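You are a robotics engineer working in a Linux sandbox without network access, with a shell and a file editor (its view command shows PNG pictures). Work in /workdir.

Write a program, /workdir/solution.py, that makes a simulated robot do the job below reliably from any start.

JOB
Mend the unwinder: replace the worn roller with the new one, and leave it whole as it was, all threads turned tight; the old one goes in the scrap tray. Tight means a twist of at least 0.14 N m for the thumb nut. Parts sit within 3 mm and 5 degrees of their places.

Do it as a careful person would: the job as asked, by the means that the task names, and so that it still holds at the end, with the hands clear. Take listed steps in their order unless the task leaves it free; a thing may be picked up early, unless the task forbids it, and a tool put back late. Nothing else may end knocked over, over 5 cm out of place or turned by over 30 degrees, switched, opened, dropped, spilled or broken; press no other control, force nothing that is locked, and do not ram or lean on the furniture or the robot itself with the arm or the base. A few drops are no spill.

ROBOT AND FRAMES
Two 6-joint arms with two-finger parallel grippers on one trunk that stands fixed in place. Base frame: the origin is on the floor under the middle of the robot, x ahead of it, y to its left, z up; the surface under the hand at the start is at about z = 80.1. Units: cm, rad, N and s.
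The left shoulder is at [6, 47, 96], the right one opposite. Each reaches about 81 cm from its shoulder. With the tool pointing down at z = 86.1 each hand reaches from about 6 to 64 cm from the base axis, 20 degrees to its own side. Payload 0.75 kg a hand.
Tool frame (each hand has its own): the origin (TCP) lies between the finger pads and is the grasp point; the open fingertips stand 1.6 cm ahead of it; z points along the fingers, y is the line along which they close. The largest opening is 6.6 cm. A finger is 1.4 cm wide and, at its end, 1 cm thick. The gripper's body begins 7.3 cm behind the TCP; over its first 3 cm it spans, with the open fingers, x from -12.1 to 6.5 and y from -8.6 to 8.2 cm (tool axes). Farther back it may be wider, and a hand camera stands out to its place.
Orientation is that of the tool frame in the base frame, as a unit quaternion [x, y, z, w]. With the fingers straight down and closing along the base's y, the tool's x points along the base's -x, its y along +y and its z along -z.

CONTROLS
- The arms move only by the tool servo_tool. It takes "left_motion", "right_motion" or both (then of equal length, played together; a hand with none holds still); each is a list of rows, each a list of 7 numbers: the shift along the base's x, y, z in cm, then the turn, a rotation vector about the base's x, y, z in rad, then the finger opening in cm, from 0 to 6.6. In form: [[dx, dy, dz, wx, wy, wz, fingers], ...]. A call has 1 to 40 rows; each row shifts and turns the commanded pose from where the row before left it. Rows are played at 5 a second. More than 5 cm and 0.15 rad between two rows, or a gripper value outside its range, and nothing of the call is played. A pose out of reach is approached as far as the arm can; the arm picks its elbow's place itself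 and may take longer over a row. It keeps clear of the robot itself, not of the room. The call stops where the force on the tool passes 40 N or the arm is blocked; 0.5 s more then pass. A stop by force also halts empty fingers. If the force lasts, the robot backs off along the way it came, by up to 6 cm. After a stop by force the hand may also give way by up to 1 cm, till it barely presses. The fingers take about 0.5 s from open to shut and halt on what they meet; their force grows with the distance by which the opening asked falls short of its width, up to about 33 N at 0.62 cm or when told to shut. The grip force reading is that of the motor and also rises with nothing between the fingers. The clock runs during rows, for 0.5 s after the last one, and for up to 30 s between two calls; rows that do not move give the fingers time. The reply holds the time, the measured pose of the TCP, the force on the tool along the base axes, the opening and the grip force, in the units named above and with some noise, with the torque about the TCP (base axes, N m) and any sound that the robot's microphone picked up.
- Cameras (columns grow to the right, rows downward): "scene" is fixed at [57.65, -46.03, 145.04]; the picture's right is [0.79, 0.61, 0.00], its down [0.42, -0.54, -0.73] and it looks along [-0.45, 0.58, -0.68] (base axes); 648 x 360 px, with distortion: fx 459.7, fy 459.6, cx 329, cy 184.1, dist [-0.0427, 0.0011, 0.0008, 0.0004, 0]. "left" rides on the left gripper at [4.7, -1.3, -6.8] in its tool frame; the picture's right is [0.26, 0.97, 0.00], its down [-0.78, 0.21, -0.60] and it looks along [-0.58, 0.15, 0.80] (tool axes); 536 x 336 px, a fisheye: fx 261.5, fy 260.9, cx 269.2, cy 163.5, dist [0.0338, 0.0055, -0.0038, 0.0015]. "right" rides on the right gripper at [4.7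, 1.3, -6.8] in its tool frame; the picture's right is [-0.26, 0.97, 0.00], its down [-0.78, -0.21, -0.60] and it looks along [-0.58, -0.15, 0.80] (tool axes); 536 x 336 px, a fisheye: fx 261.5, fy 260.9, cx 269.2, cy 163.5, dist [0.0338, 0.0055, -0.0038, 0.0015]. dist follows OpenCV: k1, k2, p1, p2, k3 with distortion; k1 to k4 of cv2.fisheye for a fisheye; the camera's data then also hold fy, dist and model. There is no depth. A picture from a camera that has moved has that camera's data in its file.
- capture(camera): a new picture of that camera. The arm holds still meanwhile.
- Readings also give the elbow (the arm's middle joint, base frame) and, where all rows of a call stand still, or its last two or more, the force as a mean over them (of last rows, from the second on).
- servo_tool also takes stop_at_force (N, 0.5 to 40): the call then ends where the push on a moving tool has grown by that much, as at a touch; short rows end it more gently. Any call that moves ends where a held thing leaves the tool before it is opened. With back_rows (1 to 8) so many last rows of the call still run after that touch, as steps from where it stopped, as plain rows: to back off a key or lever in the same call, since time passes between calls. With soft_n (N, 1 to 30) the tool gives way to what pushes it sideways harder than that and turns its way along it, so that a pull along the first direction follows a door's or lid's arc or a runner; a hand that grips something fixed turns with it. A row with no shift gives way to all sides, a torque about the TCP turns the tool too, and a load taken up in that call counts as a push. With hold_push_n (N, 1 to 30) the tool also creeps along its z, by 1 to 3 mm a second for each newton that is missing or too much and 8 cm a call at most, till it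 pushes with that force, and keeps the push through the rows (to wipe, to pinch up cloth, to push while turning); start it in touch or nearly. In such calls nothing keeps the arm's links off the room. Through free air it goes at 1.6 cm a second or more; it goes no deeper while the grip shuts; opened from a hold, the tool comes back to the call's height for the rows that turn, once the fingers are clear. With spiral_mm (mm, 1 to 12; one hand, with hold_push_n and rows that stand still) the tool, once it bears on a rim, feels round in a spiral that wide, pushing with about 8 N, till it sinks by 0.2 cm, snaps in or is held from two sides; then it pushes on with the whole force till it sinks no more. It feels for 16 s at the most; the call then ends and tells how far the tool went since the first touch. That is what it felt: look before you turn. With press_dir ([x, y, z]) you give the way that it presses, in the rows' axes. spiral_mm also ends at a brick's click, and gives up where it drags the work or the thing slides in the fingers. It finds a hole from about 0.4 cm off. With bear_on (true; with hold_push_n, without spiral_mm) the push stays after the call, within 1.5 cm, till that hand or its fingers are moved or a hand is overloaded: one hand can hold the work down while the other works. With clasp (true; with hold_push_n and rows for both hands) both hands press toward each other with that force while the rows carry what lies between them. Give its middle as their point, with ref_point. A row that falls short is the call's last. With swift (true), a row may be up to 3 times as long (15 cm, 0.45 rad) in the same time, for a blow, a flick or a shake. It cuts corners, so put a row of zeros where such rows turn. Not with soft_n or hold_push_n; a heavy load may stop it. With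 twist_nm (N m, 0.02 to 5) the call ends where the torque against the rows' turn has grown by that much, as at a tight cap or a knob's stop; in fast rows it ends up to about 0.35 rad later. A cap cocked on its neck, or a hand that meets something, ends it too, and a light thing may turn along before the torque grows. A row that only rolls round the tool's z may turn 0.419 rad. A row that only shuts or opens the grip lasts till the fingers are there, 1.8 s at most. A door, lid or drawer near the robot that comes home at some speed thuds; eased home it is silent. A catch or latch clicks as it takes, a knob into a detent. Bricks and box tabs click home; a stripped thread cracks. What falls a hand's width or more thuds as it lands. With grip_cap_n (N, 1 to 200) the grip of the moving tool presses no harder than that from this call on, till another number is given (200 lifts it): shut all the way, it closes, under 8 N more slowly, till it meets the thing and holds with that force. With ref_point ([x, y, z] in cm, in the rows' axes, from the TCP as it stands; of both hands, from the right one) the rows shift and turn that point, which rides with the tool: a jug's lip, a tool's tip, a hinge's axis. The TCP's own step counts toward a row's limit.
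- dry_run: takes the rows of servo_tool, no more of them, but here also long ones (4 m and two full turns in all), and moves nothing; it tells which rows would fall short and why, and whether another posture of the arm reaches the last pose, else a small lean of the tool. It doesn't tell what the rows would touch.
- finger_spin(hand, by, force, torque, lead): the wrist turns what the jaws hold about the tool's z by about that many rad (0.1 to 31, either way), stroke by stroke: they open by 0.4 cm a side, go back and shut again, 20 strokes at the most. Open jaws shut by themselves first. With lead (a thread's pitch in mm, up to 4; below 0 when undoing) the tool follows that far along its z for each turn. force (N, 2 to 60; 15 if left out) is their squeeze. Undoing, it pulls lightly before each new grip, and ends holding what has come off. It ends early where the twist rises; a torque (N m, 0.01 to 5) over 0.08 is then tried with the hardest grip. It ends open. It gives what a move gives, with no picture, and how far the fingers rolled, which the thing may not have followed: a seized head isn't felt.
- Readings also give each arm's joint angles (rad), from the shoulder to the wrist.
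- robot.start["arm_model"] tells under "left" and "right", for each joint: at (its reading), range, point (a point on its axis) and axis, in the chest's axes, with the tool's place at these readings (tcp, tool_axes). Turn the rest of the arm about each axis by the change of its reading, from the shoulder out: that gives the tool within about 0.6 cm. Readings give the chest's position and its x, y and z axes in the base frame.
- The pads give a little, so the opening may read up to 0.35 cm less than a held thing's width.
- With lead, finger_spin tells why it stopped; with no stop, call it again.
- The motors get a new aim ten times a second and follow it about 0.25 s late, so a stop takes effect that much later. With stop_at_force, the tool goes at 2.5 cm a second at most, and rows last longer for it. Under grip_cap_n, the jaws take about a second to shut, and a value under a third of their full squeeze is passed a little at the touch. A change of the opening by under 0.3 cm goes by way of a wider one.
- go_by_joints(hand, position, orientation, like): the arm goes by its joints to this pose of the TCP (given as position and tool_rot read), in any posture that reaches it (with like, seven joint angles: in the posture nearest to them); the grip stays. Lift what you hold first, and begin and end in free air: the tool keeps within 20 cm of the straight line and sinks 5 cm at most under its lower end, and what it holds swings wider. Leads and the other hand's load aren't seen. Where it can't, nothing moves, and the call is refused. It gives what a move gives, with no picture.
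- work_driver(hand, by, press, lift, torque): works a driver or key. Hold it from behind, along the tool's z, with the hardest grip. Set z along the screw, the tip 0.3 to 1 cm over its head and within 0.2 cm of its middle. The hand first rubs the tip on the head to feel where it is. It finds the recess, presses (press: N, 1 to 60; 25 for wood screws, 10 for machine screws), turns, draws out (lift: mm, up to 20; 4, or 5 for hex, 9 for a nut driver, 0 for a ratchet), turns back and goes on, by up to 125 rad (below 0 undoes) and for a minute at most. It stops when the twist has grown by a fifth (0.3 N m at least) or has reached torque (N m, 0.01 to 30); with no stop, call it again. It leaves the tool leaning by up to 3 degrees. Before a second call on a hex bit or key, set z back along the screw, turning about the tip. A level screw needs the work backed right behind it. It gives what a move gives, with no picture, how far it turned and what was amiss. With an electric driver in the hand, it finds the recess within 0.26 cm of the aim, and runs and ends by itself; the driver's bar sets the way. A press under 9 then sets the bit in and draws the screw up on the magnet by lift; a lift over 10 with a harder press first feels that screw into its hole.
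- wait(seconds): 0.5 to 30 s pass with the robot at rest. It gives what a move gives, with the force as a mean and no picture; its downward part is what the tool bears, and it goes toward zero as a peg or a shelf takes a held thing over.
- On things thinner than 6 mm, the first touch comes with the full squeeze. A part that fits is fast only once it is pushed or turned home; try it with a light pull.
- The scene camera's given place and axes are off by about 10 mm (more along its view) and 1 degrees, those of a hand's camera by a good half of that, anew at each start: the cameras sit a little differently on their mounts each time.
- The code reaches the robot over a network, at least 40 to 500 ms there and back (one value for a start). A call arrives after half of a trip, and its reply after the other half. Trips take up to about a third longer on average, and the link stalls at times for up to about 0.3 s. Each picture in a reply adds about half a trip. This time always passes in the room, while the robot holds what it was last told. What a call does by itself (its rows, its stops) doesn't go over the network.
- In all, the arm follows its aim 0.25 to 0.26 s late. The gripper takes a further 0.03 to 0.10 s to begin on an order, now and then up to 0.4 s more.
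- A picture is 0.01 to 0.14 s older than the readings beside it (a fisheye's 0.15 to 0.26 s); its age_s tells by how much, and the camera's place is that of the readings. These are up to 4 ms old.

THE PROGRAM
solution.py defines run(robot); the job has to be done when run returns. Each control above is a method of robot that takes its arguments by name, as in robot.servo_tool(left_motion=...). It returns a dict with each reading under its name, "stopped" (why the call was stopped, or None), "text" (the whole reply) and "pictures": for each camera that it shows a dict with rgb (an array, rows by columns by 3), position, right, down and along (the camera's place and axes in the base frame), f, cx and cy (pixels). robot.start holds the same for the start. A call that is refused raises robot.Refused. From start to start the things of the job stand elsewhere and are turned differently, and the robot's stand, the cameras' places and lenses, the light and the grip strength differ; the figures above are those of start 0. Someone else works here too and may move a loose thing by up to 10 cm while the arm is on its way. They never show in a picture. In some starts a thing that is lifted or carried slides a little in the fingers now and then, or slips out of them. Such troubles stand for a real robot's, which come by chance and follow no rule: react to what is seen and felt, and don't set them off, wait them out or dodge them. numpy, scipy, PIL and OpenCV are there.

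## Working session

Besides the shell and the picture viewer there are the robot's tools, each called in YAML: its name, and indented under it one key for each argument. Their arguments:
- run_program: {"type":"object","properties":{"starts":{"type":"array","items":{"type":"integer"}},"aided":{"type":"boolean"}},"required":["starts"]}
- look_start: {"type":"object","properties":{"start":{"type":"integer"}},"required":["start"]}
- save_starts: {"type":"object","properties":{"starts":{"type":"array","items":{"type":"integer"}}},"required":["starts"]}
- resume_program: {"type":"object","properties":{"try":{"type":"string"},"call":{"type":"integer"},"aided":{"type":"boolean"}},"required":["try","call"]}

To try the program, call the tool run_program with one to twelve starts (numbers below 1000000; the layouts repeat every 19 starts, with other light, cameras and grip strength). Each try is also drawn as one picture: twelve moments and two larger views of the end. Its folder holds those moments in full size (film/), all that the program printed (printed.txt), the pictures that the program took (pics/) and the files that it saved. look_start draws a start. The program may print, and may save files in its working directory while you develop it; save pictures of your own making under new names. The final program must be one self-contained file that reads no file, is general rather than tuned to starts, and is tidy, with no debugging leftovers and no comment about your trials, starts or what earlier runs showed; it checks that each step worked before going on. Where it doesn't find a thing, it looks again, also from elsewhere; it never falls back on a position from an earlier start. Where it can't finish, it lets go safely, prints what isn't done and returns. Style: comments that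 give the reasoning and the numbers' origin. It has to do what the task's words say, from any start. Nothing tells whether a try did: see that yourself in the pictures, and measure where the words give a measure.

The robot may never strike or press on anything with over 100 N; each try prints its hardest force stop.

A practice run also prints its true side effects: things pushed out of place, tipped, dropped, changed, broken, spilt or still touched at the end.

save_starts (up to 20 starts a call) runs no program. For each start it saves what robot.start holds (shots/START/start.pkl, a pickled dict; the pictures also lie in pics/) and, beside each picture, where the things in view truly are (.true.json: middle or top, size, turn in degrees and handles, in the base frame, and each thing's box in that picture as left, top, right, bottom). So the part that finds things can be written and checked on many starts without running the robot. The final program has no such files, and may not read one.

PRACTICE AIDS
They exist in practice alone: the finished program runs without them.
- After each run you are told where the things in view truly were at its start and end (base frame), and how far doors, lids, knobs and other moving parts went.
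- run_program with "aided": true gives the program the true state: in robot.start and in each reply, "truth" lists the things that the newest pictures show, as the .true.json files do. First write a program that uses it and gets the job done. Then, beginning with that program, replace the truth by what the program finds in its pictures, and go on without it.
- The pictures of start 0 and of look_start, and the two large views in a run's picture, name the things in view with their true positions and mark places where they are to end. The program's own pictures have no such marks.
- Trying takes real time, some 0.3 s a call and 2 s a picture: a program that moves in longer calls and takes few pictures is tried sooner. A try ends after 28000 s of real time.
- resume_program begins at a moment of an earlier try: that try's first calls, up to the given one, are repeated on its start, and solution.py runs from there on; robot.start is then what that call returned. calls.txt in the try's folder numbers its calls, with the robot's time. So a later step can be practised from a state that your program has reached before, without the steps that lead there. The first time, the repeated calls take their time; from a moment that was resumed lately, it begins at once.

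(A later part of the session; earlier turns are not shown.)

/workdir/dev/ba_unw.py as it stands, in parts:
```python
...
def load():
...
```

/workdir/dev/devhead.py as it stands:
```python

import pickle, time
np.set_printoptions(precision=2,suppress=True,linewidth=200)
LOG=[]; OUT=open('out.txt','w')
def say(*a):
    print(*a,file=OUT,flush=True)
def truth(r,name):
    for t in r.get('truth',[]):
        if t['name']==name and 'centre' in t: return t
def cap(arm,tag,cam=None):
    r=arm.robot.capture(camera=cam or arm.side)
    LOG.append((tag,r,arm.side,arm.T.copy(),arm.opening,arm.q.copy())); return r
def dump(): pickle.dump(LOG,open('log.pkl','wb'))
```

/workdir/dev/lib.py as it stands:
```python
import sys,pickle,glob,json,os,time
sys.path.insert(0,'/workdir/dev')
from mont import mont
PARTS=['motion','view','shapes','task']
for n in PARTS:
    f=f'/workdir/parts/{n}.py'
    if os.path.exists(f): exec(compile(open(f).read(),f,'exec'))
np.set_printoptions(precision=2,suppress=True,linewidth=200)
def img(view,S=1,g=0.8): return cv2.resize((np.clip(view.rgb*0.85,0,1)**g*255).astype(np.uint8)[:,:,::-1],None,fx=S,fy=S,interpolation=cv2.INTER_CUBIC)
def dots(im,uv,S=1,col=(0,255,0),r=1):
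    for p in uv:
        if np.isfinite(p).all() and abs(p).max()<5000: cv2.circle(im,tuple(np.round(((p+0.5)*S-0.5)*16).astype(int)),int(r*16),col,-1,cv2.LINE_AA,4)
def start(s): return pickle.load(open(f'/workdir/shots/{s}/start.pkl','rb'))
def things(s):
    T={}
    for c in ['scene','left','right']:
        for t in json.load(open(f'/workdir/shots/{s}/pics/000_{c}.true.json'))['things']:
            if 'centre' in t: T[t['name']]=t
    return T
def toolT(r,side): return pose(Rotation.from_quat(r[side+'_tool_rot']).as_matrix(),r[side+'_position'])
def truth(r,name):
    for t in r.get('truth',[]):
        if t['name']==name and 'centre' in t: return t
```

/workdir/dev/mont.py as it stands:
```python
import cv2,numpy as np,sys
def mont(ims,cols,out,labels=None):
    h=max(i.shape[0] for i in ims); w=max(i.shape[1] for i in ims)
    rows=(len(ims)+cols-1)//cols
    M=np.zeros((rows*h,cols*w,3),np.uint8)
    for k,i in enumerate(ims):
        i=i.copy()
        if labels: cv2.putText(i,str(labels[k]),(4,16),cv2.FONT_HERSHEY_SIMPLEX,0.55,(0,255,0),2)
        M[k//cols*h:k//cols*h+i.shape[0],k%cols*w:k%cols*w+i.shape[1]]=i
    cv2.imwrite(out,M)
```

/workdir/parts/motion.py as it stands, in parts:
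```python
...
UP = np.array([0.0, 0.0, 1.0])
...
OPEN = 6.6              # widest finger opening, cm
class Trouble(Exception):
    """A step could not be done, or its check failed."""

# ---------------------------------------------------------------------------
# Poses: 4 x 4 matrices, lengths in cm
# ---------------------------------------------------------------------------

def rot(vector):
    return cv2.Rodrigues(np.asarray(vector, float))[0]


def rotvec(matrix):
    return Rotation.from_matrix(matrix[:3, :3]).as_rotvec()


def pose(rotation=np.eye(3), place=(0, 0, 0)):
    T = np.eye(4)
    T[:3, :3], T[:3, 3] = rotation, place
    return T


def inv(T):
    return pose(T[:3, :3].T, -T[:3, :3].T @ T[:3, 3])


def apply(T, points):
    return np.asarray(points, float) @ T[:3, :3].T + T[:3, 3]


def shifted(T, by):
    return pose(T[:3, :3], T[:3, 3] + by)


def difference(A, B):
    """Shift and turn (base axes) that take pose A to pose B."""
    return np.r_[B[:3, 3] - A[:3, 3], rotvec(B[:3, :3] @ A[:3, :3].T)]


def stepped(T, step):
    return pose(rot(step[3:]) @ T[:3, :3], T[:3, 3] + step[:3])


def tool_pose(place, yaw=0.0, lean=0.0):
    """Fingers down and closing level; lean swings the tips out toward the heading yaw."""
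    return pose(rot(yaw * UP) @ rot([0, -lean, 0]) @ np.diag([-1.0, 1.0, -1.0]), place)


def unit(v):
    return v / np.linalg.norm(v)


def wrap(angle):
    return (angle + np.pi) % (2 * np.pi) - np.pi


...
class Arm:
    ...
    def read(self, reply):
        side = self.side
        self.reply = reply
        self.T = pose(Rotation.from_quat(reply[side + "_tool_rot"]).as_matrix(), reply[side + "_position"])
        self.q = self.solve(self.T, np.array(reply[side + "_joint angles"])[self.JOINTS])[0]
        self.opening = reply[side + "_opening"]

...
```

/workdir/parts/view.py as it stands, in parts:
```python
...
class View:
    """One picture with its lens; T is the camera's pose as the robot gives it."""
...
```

```bash
cd /workdir && cat > /tmp/an.py <<'E'
exec(open('/workdir/dev/lib.py').read())
for s in range(19):
    T=things(s); d=start(s); S=np.array(T['thumb nut']['centre'])[:2]
    rel=lambda n:(np.array(T[n]['centre'])[:2]-S) if n in T else None
    print(s,'S',S,'N',rel('new roller'),'T',rel('scrap tray'),T['scrap tray']['yaw'],'rb',rel('read button'),'cam',np.array(d['pictures']['scene']['position']).round(),'L',np.round(d['left_position']),'R',np.round(d['right_position']))
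ims=[img(View(start(s)['pictures']['scene'])) for s in (2,5,8,12,17,18)]
mont(ims,2,'view/a.png',[2,5,8,12,17,18])
E
python3 /tmp/an.py
```

```text
0 S [29.2 -3.3] N [12.8  9.9] T [ -1.9 -11. ] 93.0 rb [19.   3.1] cam [ 58. -46. 145.] L [ 34.   9. 103.] R [ 26. -12. 108.]
1 S [39.2 -3.3] N [-4.9 -6.8] T [ 6.6 -9.8] -173.0 rb [19.   3.1] cam [ 74.  -6. 158.] L [ 34.  11. 103.] R [ 36. -20. 103.]
2 S [44.2 -3.3] N [ -5.9 -10.4] T [  2.5 -13.5] 78.0 rb [19.   3.1] cam [ 63.  46. 140.] L [ 34.  11. 103.] R [ 33. -25. 111.]
3 S [39.2 -3.3] N [ -0.4 -12.6] T [  8.8 -10.7] -90.0 rb [19.   3.1] cam [ 70. -32. 156.] L [ 28.   9. 110.] R [ 28. -22. 114.]
4 S [39.2  6.7] N [-5.  -6.9] T [  4.6 -14.1] -86.0 rb None cam [ 75.  36. 150.] L [ 35.  23. 109.] R [ 34. -10. 103.]
5 S [39.2  6.7] N [-1.1 -9.9] T [  8.8 -10.7] -90.0 rb [19.   3.1] cam [ 86.  -1. 149.] L [ 36.  21. 103.] R [ 28.  -8. 109.]
6 S [34.2  1.7] N [ -2.4 -14.3] T [  8.8 -10.7] -90.0 rb [19.   3.1] cam [ 75.  -4. 153.] L [ 27.  10. 110.] R [ 31. -16. 107.]
7 S [34.2 -8.3] N [-0.1 -7.9] T [  8.8 -10.7] -90.0 rb [19.   3.1] cam [-10. -43. 151.] L [ 29.   3. 107.] R [ 30. -29. 114.]
8 S [39.2 11.7] N [-1.7 -6.4] T [  8.8 -10.7] -90.0 rb None cam [ 74.  40. 148.] L [ 35.  23. 109.] R [ 35.  -8. 103.]
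9 S [29.2  1.7] N [ -4.1 -12.9] T [  8.8 -10.7] -90.0 rb [19.   3.1] cam [-10.  34. 153.] L [ 32.  15. 103.] R [ 35. -22. 103.]
10 S [34.2  1.7] N [ -3.2 -10.6] T [ 6.7 -9.8] -19.0 rb [19.   3.1] cam [ -5. -35. 154.] L [ 33.  14. 105.] R [ 32. -14. 103.]
11 S [29.2  1.7] N [-6.1 -8. ] T [  4.5 -11.2] 71.0 rb [19.   3.1] cam [ 80. -17. 187.] L [ 28.   8. 106.] R [ 32. -15. 106.]
12 S [44.2  6.7] N [13.6  4.5] T [  0.7 -12.8] -47.0 rb [19.   3.1] cam [ 91.  -2. 146.] L [ 31.  18. 106.] R [ 34.  -9. 103.]
13 S [29.2  1.7] N [ -4.4 -11.8] T [  8.8 -10.7] -90.0 rb [19.   3.1] cam [ 99. -32. 168.] L [ 28.   7. 105.] R [ 26. -12. 110.]
14 S [39.2 11.7] N [ -3.8 -11.5] T [  8.8 -10.7] -90.0 rb [19.   3.1] cam [-11.  42. 149.] L [ 36.  21. 103.] R [ 29.  -3. 107.]
15 S [34.2 -3.3] N [  0.4 -14.1] T [  8.8 -10.7] -90.0 rb [19.   3.1] cam [ 75. -13. 154.] L [ 28.   8. 108.] R [ 37. -20. 103.]
16 S [44.2 -3.3] N [ -4.5 -12. ] T [  8.8 -10.7] -90.0 rb [19.   3.1] cam [ 87. -42. 139.] L [ 28.   6. 108.] R [ 31. -18. 110.]
17 S [39.2  1.7] N [-3.4 -6.7] T [  8.8 -10.7] -90.0 rb [19.   3.1] cam [-14. -47. 136.] L [ 28.   9. 110.] R [ 31. -17. 105.]
18 S [44.2  6.7] N [ -0.9 -11.9] T [  8.8 -10.7] -90.0 rb [19.   3.1] cam [ 78.  32. 152.] L [ 32.  16. 103.] R [ 28.  -7. 109.]
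```

View /workdir/view/a.png

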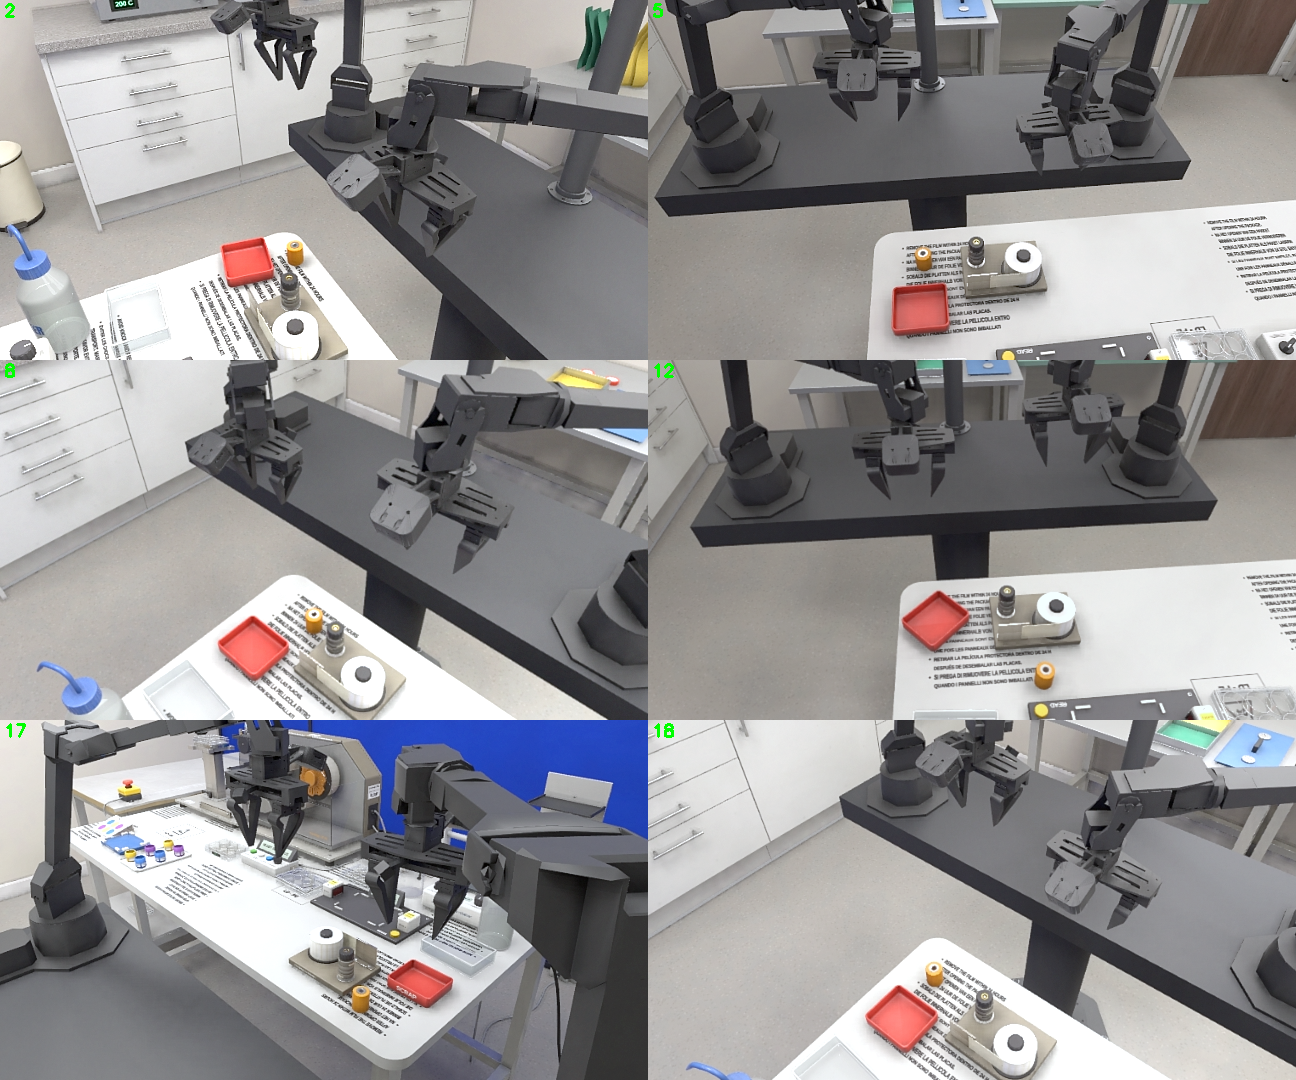

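```bash
cd /workdir && cp parts/motion.py dev/motion_v1.py && python3 - <<'E'
s=open('parts/motion.py').read()
head=s[:s.index("# ---------------------------------------------------------------------------\n# One arm")]
body='''# ---------------------------------------------------------------------------
# One arm
# ---------------------------------------------------------------------------

class Arm:
    """Moves one arm, and makes up for its soft joints and its skewed readings.

    A joint hangs below its command by its load's share, and it only moves once
    the command leads it by enough to beat its friction.  So each path is worked
    out joint by joint, each joint's command is led the way that joint has to go,
    and at the end the lead is taken back, so that nothing creeps.

    self.T is the tool's pose with the tilt and height that the pictures showed.
    """

    JOINTS = [0, 1, 3, 4, 5, 6]     # waist, shoulder, elbow, forearm, wrist, roll; the third listed is fixed
    WRIST = 20.0                    # cm from the wrist's axes to the TCP
    REACH = 60.2                    # cm from shoulder to wrist, 0.4 short of the straight arm

    def __init__(self, robot, side):
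        self.robot, self.side = robot, side
        model = robot.start["arm_model"][side]
        chest = pose(np.array(robot.start["chest axes"]).T, robot.start["chest position"])
        self.q0 = np.array(model["at"])[self.JOINTS]
        self.points = apply(chest, np.array(model["point"])[self.JOINTS])
        self.axes = np.array([unit(chest[:3, :3] @ model["axis"][j]) for j in self.JOINTS])
        axes = Rotation.from_matrix(np.array(model["tool_axes"]).T).as_matrix()
        self.tool0 = chest @ pose(axes, model["tcp"])
        self.shoulder = self.points[1]
        self.tilt = np.zeros(3)         # true attitude from read attitude, in axes that turn with the waist
        self.lift = 0.0                 # true height minus read height
        self.fingers = OPEN
        self.lead = np.zeros(6)         # of each joint's command, as a share of its friction band
        self.read(robot.start)
        self.command = self.forward(self.q)[0]

    def read(self, reply):
        self.reply = reply
        self.q = np.array(reply[self.side + "_joint angles"])[self.JOINTS]
        self.opening = reply[self.side + "_opening"]

    @property
    def T(self):
        return self.true(self.q)[0]

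    def forward(self, q):
        """Tool pose as the robot reads it, and the Jacobian, at the joint angles q."""
        T, axes, points = np.eye(4), [], []
        for axis, point, turn in zip(self.axes, self.points, q - self.q0):
            axes.append(T[:3, :3] @ axis)
            points.append(apply(T, point))
            R = rot(axis * turn)
            T = T @ pose(R, point - R @ point)
        T = T @ self.tool0
        return T, np.vstack([np.cross(axes, T[:3, 3] - np.array(points)).T, np.transpose(axes)])

    def true(self, q):
        T, jacobian = self.forward(q)
        return stepped(T, np.r_[0, 0, self.lift, rot(q[0] * UP) @ self.tilt]), jacobian

    def correct(self, vertical, height):
        """Takes in where a picture shows the vertical (in the tool's axes) and the TCP's height."""
        T = self.forward(self.q)[0]
        self.tilt = rot(-self.q[0] * UP) @ np.cross(T[:3, :3] @ vertical, UP)
        self.lift = height - T[2, 3]

    def solve(self, T, q, free=slice(None), turn_weight=WRIST):
        """Joint angles near q for the pose T, moving the free joints only, and the miss in cm."""
        weight, q = np.repeat([1.0, turn_weight], 3), q.copy()
        for _ in range(60):
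            now, jacobian = self.true(q)
            error, jacobian = difference(now, T) * weight, jacobian[:, free] * weight[:, None]
            step = np.linalg.solve(jacobian.T @ jacobian + 0.3 * np.eye(jacobian.shape[1]), jacobian.T @ error)
            if np.abs(step).max() < 2e-5:
                break
            q[free] += step * min(1.0, 0.3 / np.abs(step).max())
        return q, np.abs(error).max()

    def stretch(self, T):
        """How far from the shoulder the wrist has to be for this pose."""
        heading = np.arctan2(*(T[:3, 3] - self.shoulder)[1::-1])
        axis = rot(-rot(heading * UP) @ self.tilt) @ T[:3, 2]
        return np.linalg.norm(T[:3, 3] - self.lift * UP - self.WRIST * axis - self.shoulder)

    def lag(self, q):
        """Each joint's command minus its angle at rest: the part due to weight, and due to friction.

        Measured in slow staircase moves; the shoulder's share grows with the wrist's reach."""
        T = self.forward(q)[0]
        reach = np.linalg.norm((T[:3, 3] - self.WRIST * T[:3, 2] - self.shoulder)[:2])
        return (np.radians([0, 0.28 - 0.0345 * reach, -0.35, 0, -0.05, 0]),
                np.radians([0.14, 0.2 + 0.022 * reach, 0.42, 0.13, 0.26, 0.14]))

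    def send(self, rows, **options):
        """Plays rows in calls of at most 40; tells why they were stopped, if they were."""
        for first in range(0, len(rows), 40):
            part = np.array(rows[first:first + 40], float)
            self.read(self.robot.servo_tool(**{self.side + "_motion": part.tolist()}, **options))
            if self.reply["stopped"]:
                self.command = self.forward(self.q)[0]      # a stop sets the command to the reading
                self.lead = np.zeros(6)
                return self.reply["stopped"]
            for row in part:
                self.command = stepped(self.command, row[:6])
        return None

    def drive(self, path, relax=True, **options):
        """Takes the joints through these angles, one row each."""
        q, commands = self.q, [self.command]
        for ahead in path:
            sag, band = self.lag(ahead)
            # A joint that has to go 0.04 degrees (half an encoder step) gets its whole lead.
            self.lead = np.clip(self.lead + 2 * (ahead - q) / np.radians(0.04), -1, 1)
            if len(commands) == 1:
                commands.append(self.forward(q + sag + self.lead * band)[0])
            commands.append(self.forward(ahead + sag + self.lead * band)[0])
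            q = ahead
        commands += [commands[-1]] * 3          # the arm trails its command by about 0.5 s
        if relax:
            self.lead = np.zeros(6)
            commands.append(self.forward(q + sag)[0])
        rows = []
        for A, B in zip(commands, commands[1:]):
            d = difference(A, B)
            count = int(np.ceil(max(np.linalg.norm(d[:3]) / 4.5, np.linalg.norm(d[3:]) / 0.14, 1e-6)))
            rows += [np.r_[d / count, self.fingers]] * count
        return self.send(rows, **options)

    def move(self, *goals, step=2.0, **options):
        """Goes through the poses on straight lines, easing in and out, up to step cm a row."""
        q, path = self.q, []
        for goal in goals:
            if self.stretch(goal) > self.REACH + 0.2:
                raise Trouble("the %s arm can't reach %s" % (self.side, goal[:3, 3].round(1)))
            # The roll is swept by itself, since the shortest turn may lead through its limit.
            start = self.true(q)[0]
            twist = np.arctan2(goal[:3, 0] @ start[:3, 1], goal[:3, 0] @ start[:3, 0])
            d = difference(start, goal @ pose(rot(-twist * UP)))
            roll = self.solve(stepped(start, d), q)[0][5] + twist
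            twist += np.clip(wrap(roll), -3.0, 3.0) - roll
            count = int(max(np.linalg.norm(d[:3]) / step, (np.linalg.norm(d[3:]) + abs(twist)) / 0.11) * 1.5) + 1
            for share in 0.5 - 0.5 * np.cos(np.pi * np.arange(1, count + 1) / count):
                q = self.solve(stepped(start, share * d) @ pose(rot(share * twist * UP)), q)[0]
                path.append(q)
        return self.drive(path, **options)

    def nudge(self, shift, **options):
        """A fine shift of the TCP.  The wrist makes the sideways part: it has the finest steps and least friction."""
        vertical = abs(shift[2]) > 0.1
        free = [1, 2, 3, 4] if vertical else [3, 4]
        count = int(abs(shift[2]) / 0.25) + 1
        return self.drive([self.solve(shifted(self.T, np.multiply(shift, (i + 1) / count)), self.q, free, 2.0)[0]
                           for i in range(count)], **options)

    def roll_rows(self, angle, step=0.4):
        """Rows that turn the last joint alone."""
        count = int(abs(angle) / step) + 1
        return [np.r_[0, 0, 0, self.command[:3, 2] * angle / count, self.fingers]] * count

    def finger_rows(self, opening, count=1):
        self.fingers = opening
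        return [np.r_[np.zeros(6), opening]] * count
'''
open('parts/motion.py','w').write(head+body)
E
cat parts/motion.py dev/devhead.py > solution.py && cat >> solution.py <<'E'
def run(robot):
    rng=np.random.default_rng(1)
    A={s:Arm(robot,s) for s in ('left','right')}
    S=np.array(truth(robot.start,'thumb nut')['centre']); S[2]=0
    # which command does a start have?
    a=A['right']; q0=a.q.copy(); say('start',difference(tool_pose(a.T[:3,3]),a.T)[3:]*57.3)
    for ang in (1.5,-3,1.5):
        a.send(a.roll_rows(ang)+a.finger_rows(6.6,2)); say('roll',np.degrees(a.q-q0))
    a=A['left']; q0=a.q.copy(); say('start',difference(tool_pose(a.T[:3,3]),a.T)[3:]*57.3)
    a.command=tool_pose(a.T[:3,3])
    for ang in (1.5,-3,1.5):
        a.send(a.roll_rows(ang)+a.finger_rows(6.6,2)); say('roll DOWN',np.degrees(a.q-q0))
    for s,sg in (('left',1),('right',-1)):
        T=tool_pose([28,sg*30,104]); A[s].move(T,step=3); say(s,difference(T,A[s].T)[:3],np.degrees(A[s].q-A[s].solve(T,A[s].q)[0]))
    for s,sg in (('right',-1),('left',1)):
        a=A[s]; d=S-a.shoulder; az=np.arctan2(d[1],d[0])
        if a.stretch(tool_pose(S+[0,0,93]))>60: continue
        def go(T,**k):
            T0=a.T; st=a.move(T,**k); e=difference(T,a.T)
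            say(s,'d',difference(T0,T)[:3],'err',e[:3],np.degrees(a.q-a.solve(T,a.q)[0]),st or '')
        def nudge(d):
            T0=a.T; a.nudge(d); e=difference(T0,a.T)[:3]-d; say(s,'nudge',d,'err',e)
        say('stretch',a.stretch(tool_pose(S+[0,0,92])))
        go(tool_pose(S+[0,0,93],az,.15)); go(tool_pose(S+[0,0,92],az)); go(tool_pose(S+[0,0,92],az-2)); go(tool_pose(S+[0,0,92],az+2));  go(tool_pose(S+[0,0,92],az))
        for i in range(5): go(tool_pose(S+[0,0,92]+rng.uniform(-1,1,3)*.6,az))
        for i in range(10): nudge(np.r_[rng.uniform(-1,1,2)*.15,0])
        for dz in (-.5,-.5,-1,2,-.3,-.3,-1,1.6): nudge(np.array([0,0,dz]))
        q0=a.q.copy()
        for ang in (1.5,-3,3,-3,1.5):
            a.send(a.roll_rows(ang)+a.finger_rows(6.6,2)); say('roll',np.degrees(a.q-q0))
        a.move(tool_pose([28,sg*30,104]),step=3)
E
```

```text
(no output)
```

run_program:
  starts: [0,2]
  aided: true

```text
start 0: the program ran to its end; ended at 231 s after 84 calls; force stops 0; side effects: none; picture: runs/011_start0/film.png
truly, at the start (base frame, cm): new roller middle [42.0, 6.6, 82.0], turned -75.0 degrees; thumb nut middle [29.2, -3.3, 86.8], turned -90.0 degrees; worn roller middle [29.2, -3.3, 84.0], turned -90.0 degrees; scrap tray top [27.3, -14.3, 80.4], turned 93.0 degrees; unwinder middle [31.0, 1.5, 83.7], turned -90.0 degrees; read button middle [48.2, -0.2, 81.4], slid to -0.0 (shut 0.0, open 0.4); scrap tray middle [27.3, -14.3, 81.2], turned 93.0 degrees; reagent reservoir middle [52.0, -13.5, 81.5], turned -94.0 degrees; well plate lid middle [52.0, 33.8, 81.7], turned -93.0 degrees; six-well plate middle [52.0, 33.8, 81.0], turned -93.0 degrees; shaker power switch middle [67.4, 1.8, 86.1], turned to 0.0 degrees (shut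 0.0, open 60.0); lab beaker middle [69.5, 11.5, 84.7], turned -90.0 degrees; barcode label middle [66.9, 17.6, 80.6], turned 1.0 degrees; wash bottle middle [63.5, -17.4, 90.5], turned 110.0 degrees; shaker speed dial middle [67.4, -9.6, 86.1], turned to 0.0 degrees (shut 0.0, open 300.0); twelve-well plate middle [66.8, 24.0, 81.0], turned -89.0 degrees
truly, at the end (base frame, cm): new roller middle [42.0, 6.6, 82.0], turned -75.0 degrees; thumb nut middle [29.2, -3.3, 86.8], turned -90.0 degrees; worn roller middle [29.2, -3.3, 84.0], turned -90.0 degrees; scrap tray top [27.3, -14.3, 80.4], turned 93.0 degrees; scrap tray middle [27.3, -14.3, 81.2], turned 93.0 degrees; unwinder middle [31.0, 1.5, 83.7], turned -90.0 degrees; well plate lid middle [52.0, 33.8, 81.7], turned -93.0 degrees; six-well plate middle [52.0, 33.8, 81.0], turned -93.0 degrees; reagent reservoir middle [52.0, -13.5, 81.5], turned -94.0 degrees; read button middle [48.2, -0.2, 81.4], slid to -0.0 (shut 0.0, open 0.4); labeller power switch middle [52.8, 44.9, 83.9], turned to 60.0 degrees (shut 0.0, open 60.0); wash bottle middle [63.5, -17.4, 90.5], turned 110.0 degrees
truly, parts that move: read button slides from 0 (shut) to 4 (open) mm: -0 at the start, -0 to -0 on the way, -0 at the end; shaker power switch turns from 0 (shut) to 60 (open) degrees: 0 at the start, 0 to 0 on the way, 0 at the end; shaker speed dial turns from 0 (shut) to 300 (open) degrees: 0 at the start, 0 to 0 on the way, 0 at the end; labeller power switch turns from 0 (shut) to 60 (open) degrees: 60 at the start, 60 to 60 on the way, 60 at the end

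start 2: the program ran to its end; ended at 19 s after 8 calls; force stops 0; side effects: none; picture: runs/011_start2/film.png
truly, at the start (base frame, cm): new roller middle [38.3, -13.7, 82.0], turned 30.0 degrees; thumb nut middle [44.2, -3.3, 86.8], turned -90.0 degrees; worn roller middle [44.2, -3.3, 84.0], turned -90.0 degrees; scrap tray top [46.7, -16.8, 80.4], turned 78.0 degrees; unwinder middle [46.0, 1.5, 83.7], turned -90.0 degrees; scrap tray middle [46.7, -16.8, 81.2], turned 78.0 degrees; read button middle [63.2, -0.2, 81.4], slid to -0.0 (shut 0.0, open 0.4)
truly, at the end (base frame, cm): new roller middle [38.3, -13.7, 82.0], turned 30.0 degrees; thumb nut middle [44.2, -3.3, 86.8], turned -90.0 degrees; worn roller middle [44.2, -3.3, 84.0], turned -90.0 degrees; scrap tray top [46.7, -16.8, 80.4], turned 78.0 degrees; scrap tray middle [46.7, -16.8, 81.2], turned 78.0 degrees; unwinder middle [46.0, 1.5, 83.7], turned -90.0 degrees
truly, parts that move: read button slides from 0 (shut) to 4 (open) mm: -0 at the start, -0 to -0 on the way, -0 at the end
```

```bash
cd /workdir && cat runs/011_start0/out.txt | head -56; echo; cat runs/011_start2/out.txt
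```

```text
start [-0.36  0.29  0.18]
roll [ 0.29  0.06 -0.69 -1.03  1.09 86.34]
roll [ -0.4    0.06  -0.46   0.97   1.09 -85.89]
roll [-0.23  0.06  0.    0.    0.11 -0.29]
start [ 0.66  0.44 -0.09]
roll DOWN [  0.     0.11  -0.92   0.52   0.92 -85.77]
roll DOWN [ 0.29  0.11 -0.23 -0.57  0.4  85.89]
roll DOWN [ 0.06  0.11  0.11  0.11 -0.23  0.11]
left [-0.12 -0.08  1.07] [ 0.22 -0.68 -1.42  0.09  1.39  0.19]
right [-0.01  0.02  0.69] [-0.22 -0.62 -0.74  0.37  0.54 -0.16]
stretch 52.017396530391636
right d [  1.21  26.68 -11.69] err [-0.03 -0.14  0.74] [-0.45 -0.97  0.15  1.09  0.33 -0.88] 
right d [ 0.03  0.14 -1.74] err [ 0.04 -0.09  0.81] [-0.45 -0.99  0.08  0.92  0.25 -0.88] 
right d [-0.04  0.09 -0.81] err [ 0.05 -0.12  0.71] [ 0.26 -0.85  0.04 -0.96  0.34  0.3 ] 
right d [-0.05  0.12 -0.71] err [ 0.09 -0.34  0.23] [-0.34  0.54 -1.37  0.16  2.47 -0.21] 
right d [-0.09  0.34 -0.23] err [ 0.03 -0.2   0.79] [-0.56 -1.1   0.31  1.09  0.25 -0.94] 
right d [-0.01  0.74 -1.22] err [ 0.21 -0.16  0.65] [-0.61 -0.72 -0.06  0.8   0.35 -0.81] 
right d [ 0.31 -0.61 -0.32] err [ 0.14 -0.35  0.89] [-0.69 -1.44  0.69  0.92  0.03 -0.89] 
right d [-0.28  0.47 -0.74] err [ 0.3  -0.22  0.7 ] [-0.79 -0.74 -0.11  0.92  0.43 -0.88] 
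right d [-1.26  0.64 -0.71] err [ 0.17 -0.36  0.3 ] [-0.68 -0.58  0.39  0.8   0.28 -0.82] 
right d [ 0.2   0.4  -0.59] err [ 0.06 -0.2   0.59] [-0.56 -0.91  0.39  0.97  0.1  -0.76] 
right nudge [-0.01 -0.11  0.  ] err [-0.07 -0.25 -0.1 ]
right nudge [-0.03 -0.09  0.  ] err [ 0.04 -0.11  0.01]
right nudge [-0.07  0.08  0.  ] err [ 0.08 -0.09  0.09]
right nudge [-0.07 -0.    0.  ] err [ 0.06 -0.19 -0.03]
right nudge [0.14 0.14 0.  ] err [ 0.06 -0.2   0.06]
right nudge [0.07 0.01 0.  ] err [ 0.04 -0.19  0.02]
right nudge [-0.07 -0.1   0.  ] err [ 0.02 -0.19  0.09]
right nudge [0.14 0.   0.  ] err [ 0.03 -0.16 -0.07]
right nudge [-0.12  0.04  0.  ] err [ 0.07 -0.15  0.24]
right nudge [0.08 0.03 0.  ] err [ 0.19 -0.12  0.14]
right nudge [ 0.   0.  -0.5] err [ 0.01 -0.29  0.27]
right nudge [ 0.   0.  -0.5] err [-0.02 -0.16  0.2 ]
right nudge [ 0  0 -1] err [ 0.1  -0.18  0.56]
right nudge [0 0 2] err [ 0.05 -0.14  0.78]
right nudge [ 0.   0.  -0.3] err [ 0.05 -0.18  0.17]
right nudge [ 0.   0.  -0.3] err [-0.04 -0.1   0.2 ]
right nudge [ 0  0 -1] err [ 0.06 -0.2   0.39]
right nudge [0.  0.  1.6] err [ 0.12 -0.12  0.84]
roll [ 0.29  0.    0.86 -1.2  -1.32 86.4 ]
roll [  0.17   0.    -1.43  -0.69   1.89 -85.08]
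roll [ 0.4   0.    0.8  -1.38 -1.09 86.69]
roll [  0.     0.    -1.15  -0.46   1.72 -85.2 ]
roll [ 0.    0.    0.    0.    0.   -0.29]
stretch 57.647473889147996
left d [  1.32 -33.22 -12.07] err [-0.13 -0.09  1.02] [-0.02 -0.44 -1.16  0.52  1.35 -0.36] 
left d [ 0.13  0.09 -2.02] err [-0.05  0.09  0.69] [-0.13 -0.42 -0.55  0.4   0.94 -0.36] 
left d [ 0.05 -0.09 -0.69] err [-0.02 -0.05  1.  ] [-0.02  0.84 -3.46  0.16  3.29  0.04] 
left d [ 0.02  0.05 -1.  ] err [-0.01 -0.05  1.76] [ 0.29  0.57 -4.42 -0.73  4.23 70.37] 
left d [ 0.01  0.05 -1.76] err [-0.12 -0.06  3.83] [   0.55   -0.25   -6.85   -1.2     6.56 -175.29] 
left d [ 0.62 -0.5  -3.8 ] err [-0.77  0.39  3.97] [   1.01   -2.77   -2.42   -1.32    4.43 -175.11] 
left d [ 0.22 -0.36 -3.83] err [-0.39  0.34  3.74] [   0.68   -1.87   -3.68   -1.32    4.95 -175.61] 
left d [ 0.87  0.3  -4.2 ] err [-1.13 -0.37  4.08] [   1.74   -0.7    -6.48   -1.49    6.7  -174.9 ] 
left d [ 1.12  0.27 -3.78] err [-1.15 -0.32  3.95] [   1.74   -1.06   -5.57   -1.49    5.92 -174.96] 
left d [ 1.05 -0.11 -3.58] err [-1.28  0.02  3.6 ] [   1.8    -2.34   -2.52   -1.72    4.09 -175.24] 
left nudge [0.05 0.09 0.  ] err [-0.12 -0.08 -0.12]

start [-0.42  0.3  -0.36]
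roll [ 0.52  0.11 -0.11 -1.09  0.57 86.34]
roll [ -0.52   0.23  -0.4    0.92   0.97 -86.06]
roll [-0.11  0.23 -0.23  0.    0.06 -0.17]
start [ 0.37  0.45 -0.08]
roll DOWN [ -0.11   0.11  -0.8    0.4    1.26 -86.  ]
roll DOWN [ 0.29  0.11 -0.4  -0.97  0.69 86.12]
roll DOWN [ 0.23  0.11 -0.23  0.    0.    0.23]
left [-0.02  0.03  1.01] [-0.21 -0.69 -1.28  0.25  1.21 -0.45]
right [-0.01  0.01  0.54] [-0.07 -0.71 -0.37  0.14  0.14 -0.3 ]
```

```bash
cd /workdir && python3 - <<'E'
s=open('parts/motion.py').read()
s=s.replace("""        self.shoulder = self.points[1]
""","""        self.shoulder = self.points[1]
        self.hand = np.sign(self.axes[5] @ self.tool0[:3, 2])       # the left arm is a mirror image
""")
s=s.replace("rot(q[0] * UP) @ self.tilt","rot(q[0] * self.axes[0]) @ self.tilt").replace("rot(-self.q[0] * UP) @","rot(-self.q[0] * self.axes[0]) @")
s=s.replace("roll = self.solve(stepped(start, d), q)[0][5] + twist","roll = self.hand * self.solve(stepped(start, d), q)[0][5] + twist")
s=s.replace("""    def drive(self""","""    def anchor(self):
        \"\"\"Sets the command to a known pose; rows only ever add to it.  For free air.\"\"\"
        T = self.forward(self.q + self.lag(self.q)[0])[0]
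        self.read(self.robot.go_by_joints(hand=self.side, position=T[:3, 3].tolist(),
                                          orientation=Rotation.from_matrix(T[:3, :3]).as_quat().tolist(),
                                          like=self.reply[self.side + "_joint angles"]))
        self.command, self.lead = T, np.zeros(6)

    def drive(self""")
open('parts/motion.py','w').write(s)
t=open('solution.py').read(); t=t[t.index('def run(robot)'):]
i=t.index("    # which command"); j=t.index("    for s,sg in (('left',1),('right',-1)):")
t=t[:i]+t[j:]
t=t.replace("A[s].move(T,step=3);","A[s].move(T,step=3); A[s].anchor();").replace("S[2]=0","S[2]=-2*(S[0]>44)").replace("S+[0,0,93]))>60","S+[0,0,92]))>60")
open('dev/exp.py','w').write(t)
E
cat parts/motion.py dev/devhead.py dev/exp.py > solution.py
```

```text
(no output)
```

run_program:
  starts: [0,2]
  aided: true

```text
start 0: the program ran to its end; ended at 222 s after 74 calls; force stops 0; side effects: none; picture: runs/012_start0/film.png
truly, at the start (base frame, cm): new roller middle [42.0, 6.6, 82.0], turned -75.0 degrees; thumb nut middle [29.2, -3.3, 86.8], turned -90.0 degrees; worn roller middle [29.2, -3.3, 84.0], turned -90.0 degrees; scrap tray top [27.3, -14.3, 80.4], turned 93.0 degrees; unwinder middle [31.0, 1.5, 83.7], turned -90.0 degrees; read button middle [48.2, -0.2, 81.4], slid to -0.0 (shut 0.0, open 0.4); scrap tray middle [27.3, -14.3, 81.2], turned 93.0 degrees; reagent reservoir middle [52.0, -13.5, 81.5], turned -94.0 degrees; well plate lid middle [52.0, 33.8, 81.7], turned -93.0 degrees; six-well plate middle [52.0, 33.8, 81.0], turned -93.0 degrees; shaker power switch middle [67.4, 1.8, 86.1], turned to 0.0 degrees (shut 0.0, open 60.0); lab beaker middle [69.5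, 11.5, 84.7], turned -90.0 degrees; barcode label middle [66.9, 17.6, 80.6], turned 1.0 degrees; wash bottle middle [63.5, -17.4, 90.5], turned 110.0 degrees; shaker speed dial middle [67.4, -9.6, 86.1], turned to 0.0 degrees (shut 0.0, open 300.0); twelve-well plate middle [66.8, 24.0, 81.0], turned -89.0 degrees
truly, at the end (base frame, cm): new roller middle [42.0, 6.6, 82.0], turned -75.0 degrees; thumb nut middle [29.2, -3.3, 86.8], turned -90.0 degrees; worn roller middle [29.2, -3.3, 84.0], turned -90.0 degrees; scrap tray top [27.3, -14.3, 80.4], turned 93.0 degrees; scrap tray middle [27.3, -14.3, 81.2], turned 93.0 degrees; well plate lid middle [52.0, 33.8, 81.7], turned -93.0 degrees; six-well plate middle [52.0, 33.8, 81.0], turned -93.0 degrees; unwinder middle [31.0, 1.5, 83.7], turned -90.0 degrees; labeller power switch middle [52.8, 44.9, 83.9], turned to 60.0 degrees (shut 0.0, open 60.0); reagent reservoir middle [52.0, -13.5, 81.5], turned -94.0 degrees; wash bottle middle [63.5, -17.4, 90.5], turned 110.0 degrees; read button middle [48.2, -0.2, 81.4], slid to -0.0 (shut 0.0, open 0.4)
truly, parts that move: read button slides from 0 (shut) to 4 (open) mm: -0 at the start, -0 to -0 on the way, -0 at the end; shaker power switch turns from 0 (shut) to 60 (open) degrees: 0 at the start, 0 to 0 on the way, 0 at the end; shaker speed dial turns from 0 (shut) to 300 (open) degrees: 0 at the start, 0 to 0 on the way, 0 at the end; labeller power switch turns from 0 (shut) to 60 (open) degrees: 60 at the start, 60 to 60 on the way, 60 at the end

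start 2: the program ran to its end; ended at 108 s after 39 calls; force stops 0; side effects: none; picture: runs/012_start2/film.png
truly, at the start (base frame, cm): new roller middle [38.3, -13.7, 82.0], turned 30.0 degrees; thumb nut middle [44.2, -3.3, 86.8], turned -90.0 degrees; worn roller middle [44.2, -3.3, 84.0], turned -90.0 degrees; scrap tray top [46.7, -16.8, 80.4], turned 78.0 degrees; unwinder middle [46.0, 1.5, 83.7], turned -90.0 degrees; scrap tray middle [46.7, -16.8, 81.2], turned 78.0 degrees; read button middle [63.2, -0.2, 81.4], slid to -0.0 (shut 0.0, open 0.4)
truly, at the end (base frame, cm): new roller middle [38.3, -13.7, 82.0], turned 30.0 degrees; thumb nut middle [44.2, -3.3, 86.8], turned -90.0 degrees; worn roller middle [44.2, -3.3, 84.0], turned -90.0 degrees; scrap tray top [46.7, -16.8, 80.4], turned 78.0 degrees; scrap tray middle [46.7, -16.8, 81.2], turned 78.0 degrees; unwinder middle [46.0, 1.5, 83.7], turned -90.0 degrees
truly, parts that move: read button slides from 0 (shut) to 4 (open) mm: -0 at the start, -0 to -0 on the way, -0 at the end; shaker power switch turns from 0 (shut) to 60 (open) degrees: 0 at the start, 0 to 0 on the way, 0 at the end; shaker speed dial turns from 0 (shut) to 300 (open) degrees: 0 at the start, 0 to 0 on the way, 0 at the end
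```

```bash
cd /workdir && cat runs/012_start0/out.txt; echo; cat runs/012_start2/out.txt
```

```text
left [0.02 0.06 1.03] [-0.47 -0.97 -1.07  0.49  0.82 -0.5 ]
right [ 0.   -0.18  0.5 ] [-0.56 -0.85 -0.17  0.37  0.14 -0.45]
stretch 52.017396530391636
right d [  1.2   26.88 -11.5 ] err [ 0.03 -0.01 -0.03] [ 0.07 -0.05  0.15 -0.29 -0.24  0.21] 
right d [-0.03  0.01 -0.97] err [-0.02 -0.13  0.  ] [-0.05 -0.18  0.31 -0.   -0.04  0.15] 
right d [ 0.02  0.13 -0.  ] err [ 0.03  0.18 -0.14] [-0.03  0.24 -0.14  0.24 -0.35 -0.33] 
right d [-0.03 -0.18  0.14] err [-0.1  -0.12  0.22] [ 0.06 -0.43  0.3  -0.07  0.12  0.14] 
right d [ 0.1   0.12 -0.22] err [ 0.11  0.24 -0.12] [-0.05  0.33 -0.32  0.17 -0.38 -0.13] 
right d [-0.09  0.3  -0.3 ] err [ 0.07  0.06 -0.18] [-0.04  0.2   0.   -0.   -0.28 -0.07] 
right d [ 0.46 -0.82  0.51] err [-0.04  0.02 -0.19] [ 0.05  0.28 -0.11 -0.    0.09  0.02] 
right d [-0.11  0.09  0.34] err [0.05 0.03 0.1 ] [-0.1  -0.05 -0.11  0.17  0.03 -0.19] 
right d [-1.01  0.39 -0.12] err [ 0.19 -0.02 -0.03] [-0.16  0.11 -0.13 -0.12 -0.06 -0.19] 
right d [ 0.17  0.06 -0.25] err [ 0.07  0.06 -0.03] [-0.04  0.18 -0.24 -0.    0.04 -0.07] 
right nudge [-0.01 -0.11  0.  ] err [0.01 0.11 0.  ]
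right nudge [-0.03 -0.09  0.  ] err [0.05 0.05 0.  ]
right nudge [-0.07  0.08  0.  ] err [0.05 0.05 0.  ]
right nudge [-0.07 -0.    0.  ] err [0.07 0.   0.  ]
right nudge [0.14 0.14 0.  ] err [ 0.03 -0.01 -0.04]
right nudge [0.07 0.01 0.  ] err [ 0.09 -0.09 -0.2 ]
right nudge [-0.07 -0.1   0.  ] err [-0.08 -0.1  -0.12]
right nudge [0.14 0.   0.  ] err [-0.02  0.03 -0.06]
right nudge [-0.12  0.04  0.  ] err [-0.06 -0.08 -0.09]
right nudge [0.08 0.03 0.  ] err [0.02 0.07 0.  ]
right nudge [ 0.   0.  -0.5] err [-0.04 -0.08 -0.21]
right nudge [ 0.   0.  -0.5] err [ 0.05  0.02 -0.4 ]
right nudge [ 0  0 -1] err [ 0.04  0.07 -0.2 ]
right nudge [0 0 2] err [ 0.04 -0.02  0.06]
right nudge [ 0.   0.  -0.3] err [-0.   -0.   -0.19]
right nudge [ 0.   0.  -0.3] err [ 0.06 -0.   -0.26]
right nudge [ 0  0 -1] err [-0.03 -0.05 -0.2 ]
right nudge [0.  0.  1.6] err [ 0.01 -0.02 -0.25]
roll [ 0.    0.    0.11  0.29 -0.23 85.26]
roll [  0.06  -0.11   0.    -0.11   0.11 -85.26]
roll [ 0.06 -0.11  0.29  0.06 -0.4  85.83]
roll [  0.06  -0.11   0.     0.     0.17 -85.77]
roll [ 0.06 -0.11  0.    0.06  0.   -0.46]
stretch 57.647473889147996
left d [  1.18 -33.36 -12.03] err [ 0.03  0.07 -0.17] [-0.02  0.24 -0.13 -0.11  0.26 -0.07] 
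left d [-0.03 -0.07 -0.83] err [ 0.    0.04 -0.  ] [-0.02 -0.13  0.25 -0.   -0.14 -0.07] 
left d [-0.   -0.04  0.  ] err [-0.07 -0.01 -0.27] [ 0.1   0.32 -0.08 -0.07  0.08 -0.19] 
left d [0.07 0.01 0.27] err [-0.02  0.08  0.26] [-0.   -0.63  0.68 -0.04 -0.35 -0.05] 
left d [ 0.02 -0.08 -0.26] err [-0.23 -0.13 -0.17] [ 0.27  0.38 -0.38 -0.    0.26  0.04] 
left d [ 0.73 -0.43  0.21] err [-0.02 -0.07  0.39] [ 0.09  0.04 -0.82 -0.11  0.64 -0.13] 
left d [-0.53  0.1  -0.26] err [-0.08  0.09 -0.18] [-0.   -0.15  0.62  0.11 -0.27 -0.12] 
left d [ 0.55  0.54 -0.28] err [-0.09 -0.04  0.09] [ 0.14 -0.25  0.28 -0.11 -0.24 -0.03] 
left d [ 0.07 -0.06  0.21] err [-0.   -0.06  0.17] [-0.03  0.15 -0.59  0.17  0.42 -0.09] 
left d [-0.1  -0.37  0.2 ] err [ 0.    0.07 -0.31] [-0.03 -0.05  0.69  0.   -0.49 -0.03] 
left nudge [0.05 0.09 0.  ] err [-0.05  0.14 -0.15]
left nudge [-0.09  0.09  0.  ] err [ 0.04  0.02 -0.06]
left nudge [-0.09 -0.13  0.  ] err [-0.04  0.07 -0.21]
left nudge [0.11 0.11 0.  ] err [-0.06 -0.03  0.02]
left nudge [ 0.11 -0.01  0.  ] err [ 0.03  0.08 -0.33]
left nudge [-0.07 -0.15  0.  ] err [-0.05 -0.01 -0.16]
left nudge [0.04 0.07 0.  ] err [0.01 0.16 0.  ]
left nudge [ 0.1  -0.07  0.  ] err [-0.04 -0.06  0.06]
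left nudge [-0.09  0.04  0.  ] err [0.06 0.01 0.21]
left nudge [0.09 0.14 0.  ] err [0.01 0.06 0.07]
left nudge [ 0.   0.  -0.5] err [-0.02  0.1  -0.42]
left nudge [ 0.   0.  -0.5] err [-0.01  0.02 -0.06]
left nudge [ 0  0 -1] err [ 0.04 -0.09 -0.08]
left nudge [0 0 2] err [-0.03  0.07  0.13]
left nudge [ 0.   0.  -0.3] err [-0.08 -0.09 -0.22]
left nudge [ 0.   0.  -0.3] err [-0.03  0.06 -0.18]
left nudge [ 0  0 -1] err [-0.18 -0.01 -0.4 ]
left nudge [0.  0.  1.6] err [-0.1  -0.08  0.11]
roll [  0.     0.    -0.4   -0.17   0.23 -85.83]
roll [ 0.    0.    0.4  -0.06 -0.17 85.49]
roll [  0.     0.     0.29  -0.17  -0.06 -85.83]
roll [ 0.    0.   -0.23 -0.17  0.23 85.77]
roll [ 0.    0.    0.17 -0.17  0.    0.06]

left [-0.01  0.    0.93] [-0.1  -1.09 -0.77  0.14  0.41 -0.05]
right [0.01 0.   0.53] [-0.07 -0.82 -0.25  0.08 -0.09 -0.19]
stretch 59.71300941838386
right d [ 16.19  26.7  -13.53] err [ 0.01 -0.2  -0.28] [-0.14  0.09  0.33 -0.    0.01 -0.08] 
right d [-0.01  0.2  -0.72] err [ 0.06 -0.02  0.02] [-0.02  0.32 -0.66 -0.12  0.43  0.04] 
right d [-0.06  0.02 -0.02] err [ 0.07 -0.02  0.56] [-0.01 -0.76  0.41 -0.16 -0.24 -0.12] 
right d [-0.07  0.02 -0.56] err [-0.12 -0.01 -0.75] [ 0.03  0.47  0.52  0.15 -0.39  0.21] 
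right d [0.12 0.01 0.75] err [0.03 0.   0.53] [-0.02 -0.83  0.6  -0.   -0.37  0.21] 
right d [-0.02  0.54 -0.95] err [ 0.05 -0.06  0.23] [-0.07 -0.28  0.11 -0.    0.02  0.22] 
right d [ 0.47 -0.71  0.11] err [-0.08 -0.08 -0.05] [ 0.01 -1.09  2.2  -0.   -1.31  0.3 ] 
right d [-0.07  0.2   0.2 ] err [-0.09 -0.12 -0.14] [-0.   -0.19  0.64 -0.   -0.07 -0.  ] 
right d [-0.87  0.53  0.13] err [ 0.04 -0.06  0.02] [-0.07 -0.36  0.66 -0.   -0.44 -0.01] 
right d [ 0.32  0.1  -0.3 ] err [-0.12 -0.05  0.01] [ 0.06 -0.72  1.38 -0.   -0.69  0.18] 
right nudge [-0.01 -0.11  0.  ] err [-0.06 -0.07 -0.27]
right nudge [-0.03 -0.09  0.  ] err [ 0.03  0.03 -0.01]
right nudge [-0.07  0.08  0.  ] err [-0.04 -0.05 -0.36]
right nudge [-0.07 -0.    0.  ] err [-0.11 -0.1  -0.42]
right nudge [0.14 0.14 0.  ] err [-0.09 -0.08 -0.15]
right nudge [0.07 0.01 0.  ] err [-0.04  0.01 -0.15]
right nudge [-0.07 -0.1   0.  ] err [-0.02 -0.09 -0.15]
right nudge [0.14 0.   0.  ] err [ 0.01  0.02 -0.1 ]
right nudge [-0.12  0.04  0.  ] err [-0.04 -0.07 -0.3 ]
right nudge [0.08 0.03 0.  ] err [-0.07 -0.02 -0.27]
right nudge [ 0.   0.  -0.5] err [-0.04 -0.05 -0.13]
right nudge [ 0.   0.  -0.5] err [-0.1  -0.11 -0.18]
right nudge [ 0  0 -1] err [-0.05 -0.12 -0.42]
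right nudge [0 0 2] err [-0.03 -0.03 -0.21]
right nudge [ 0.   0.  -0.3] err [-0.04 -0.04 -0.12]
right nudge [ 0.   0.  -0.3] err [-0.06 -0.1  -0.14]
right nudge [ 0  0 -1] err [-0.03 -0.03 -0.21]
right nudge [0.  0.  1.6] err [0.02 0.02 0.26]
roll [ 0.    0.    0.17  0.   -0.29 86.  ]
roll [  0.     0.     0.17   0.     0.   -85.6 ]
roll [ 0.    0.    0.06  0.    0.11 85.77]
roll [  0.     0.    -0.23   0.     0.17 -85.6 ]
roll [ 0.    0.    0.06  0.   -0.11 -0.11]
```

```bash
cd /workdir
cat > /tmp/z.py <<'E'
exec(open('/workdir/dev/lib.py').read())
L6=pickle.load(open('runs/006_start0/log.pkl','rb'))
def crop(r,c,S=4):
    v=View(list(r['pictures'].values())[0]); return img(v,S,0.7)[c[1]*S:c[3]*S,c[0]*S:c[2]*S]
ims=[crop(L6[16][1],(240,130,380,250)),crop(L6[18][1],(200,80,340,200)),crop(L6[0][1],(180,40,320,160)),crop(L6[1][1],(180,40,320,160)),crop(L6[6][1],(180,20,320,140)),crop(L6[5][1],(180,20,320,140))]
mont(ims,3,'view/a.png')
E
python3 /tmp/z.py
```

```text
(no output)
```

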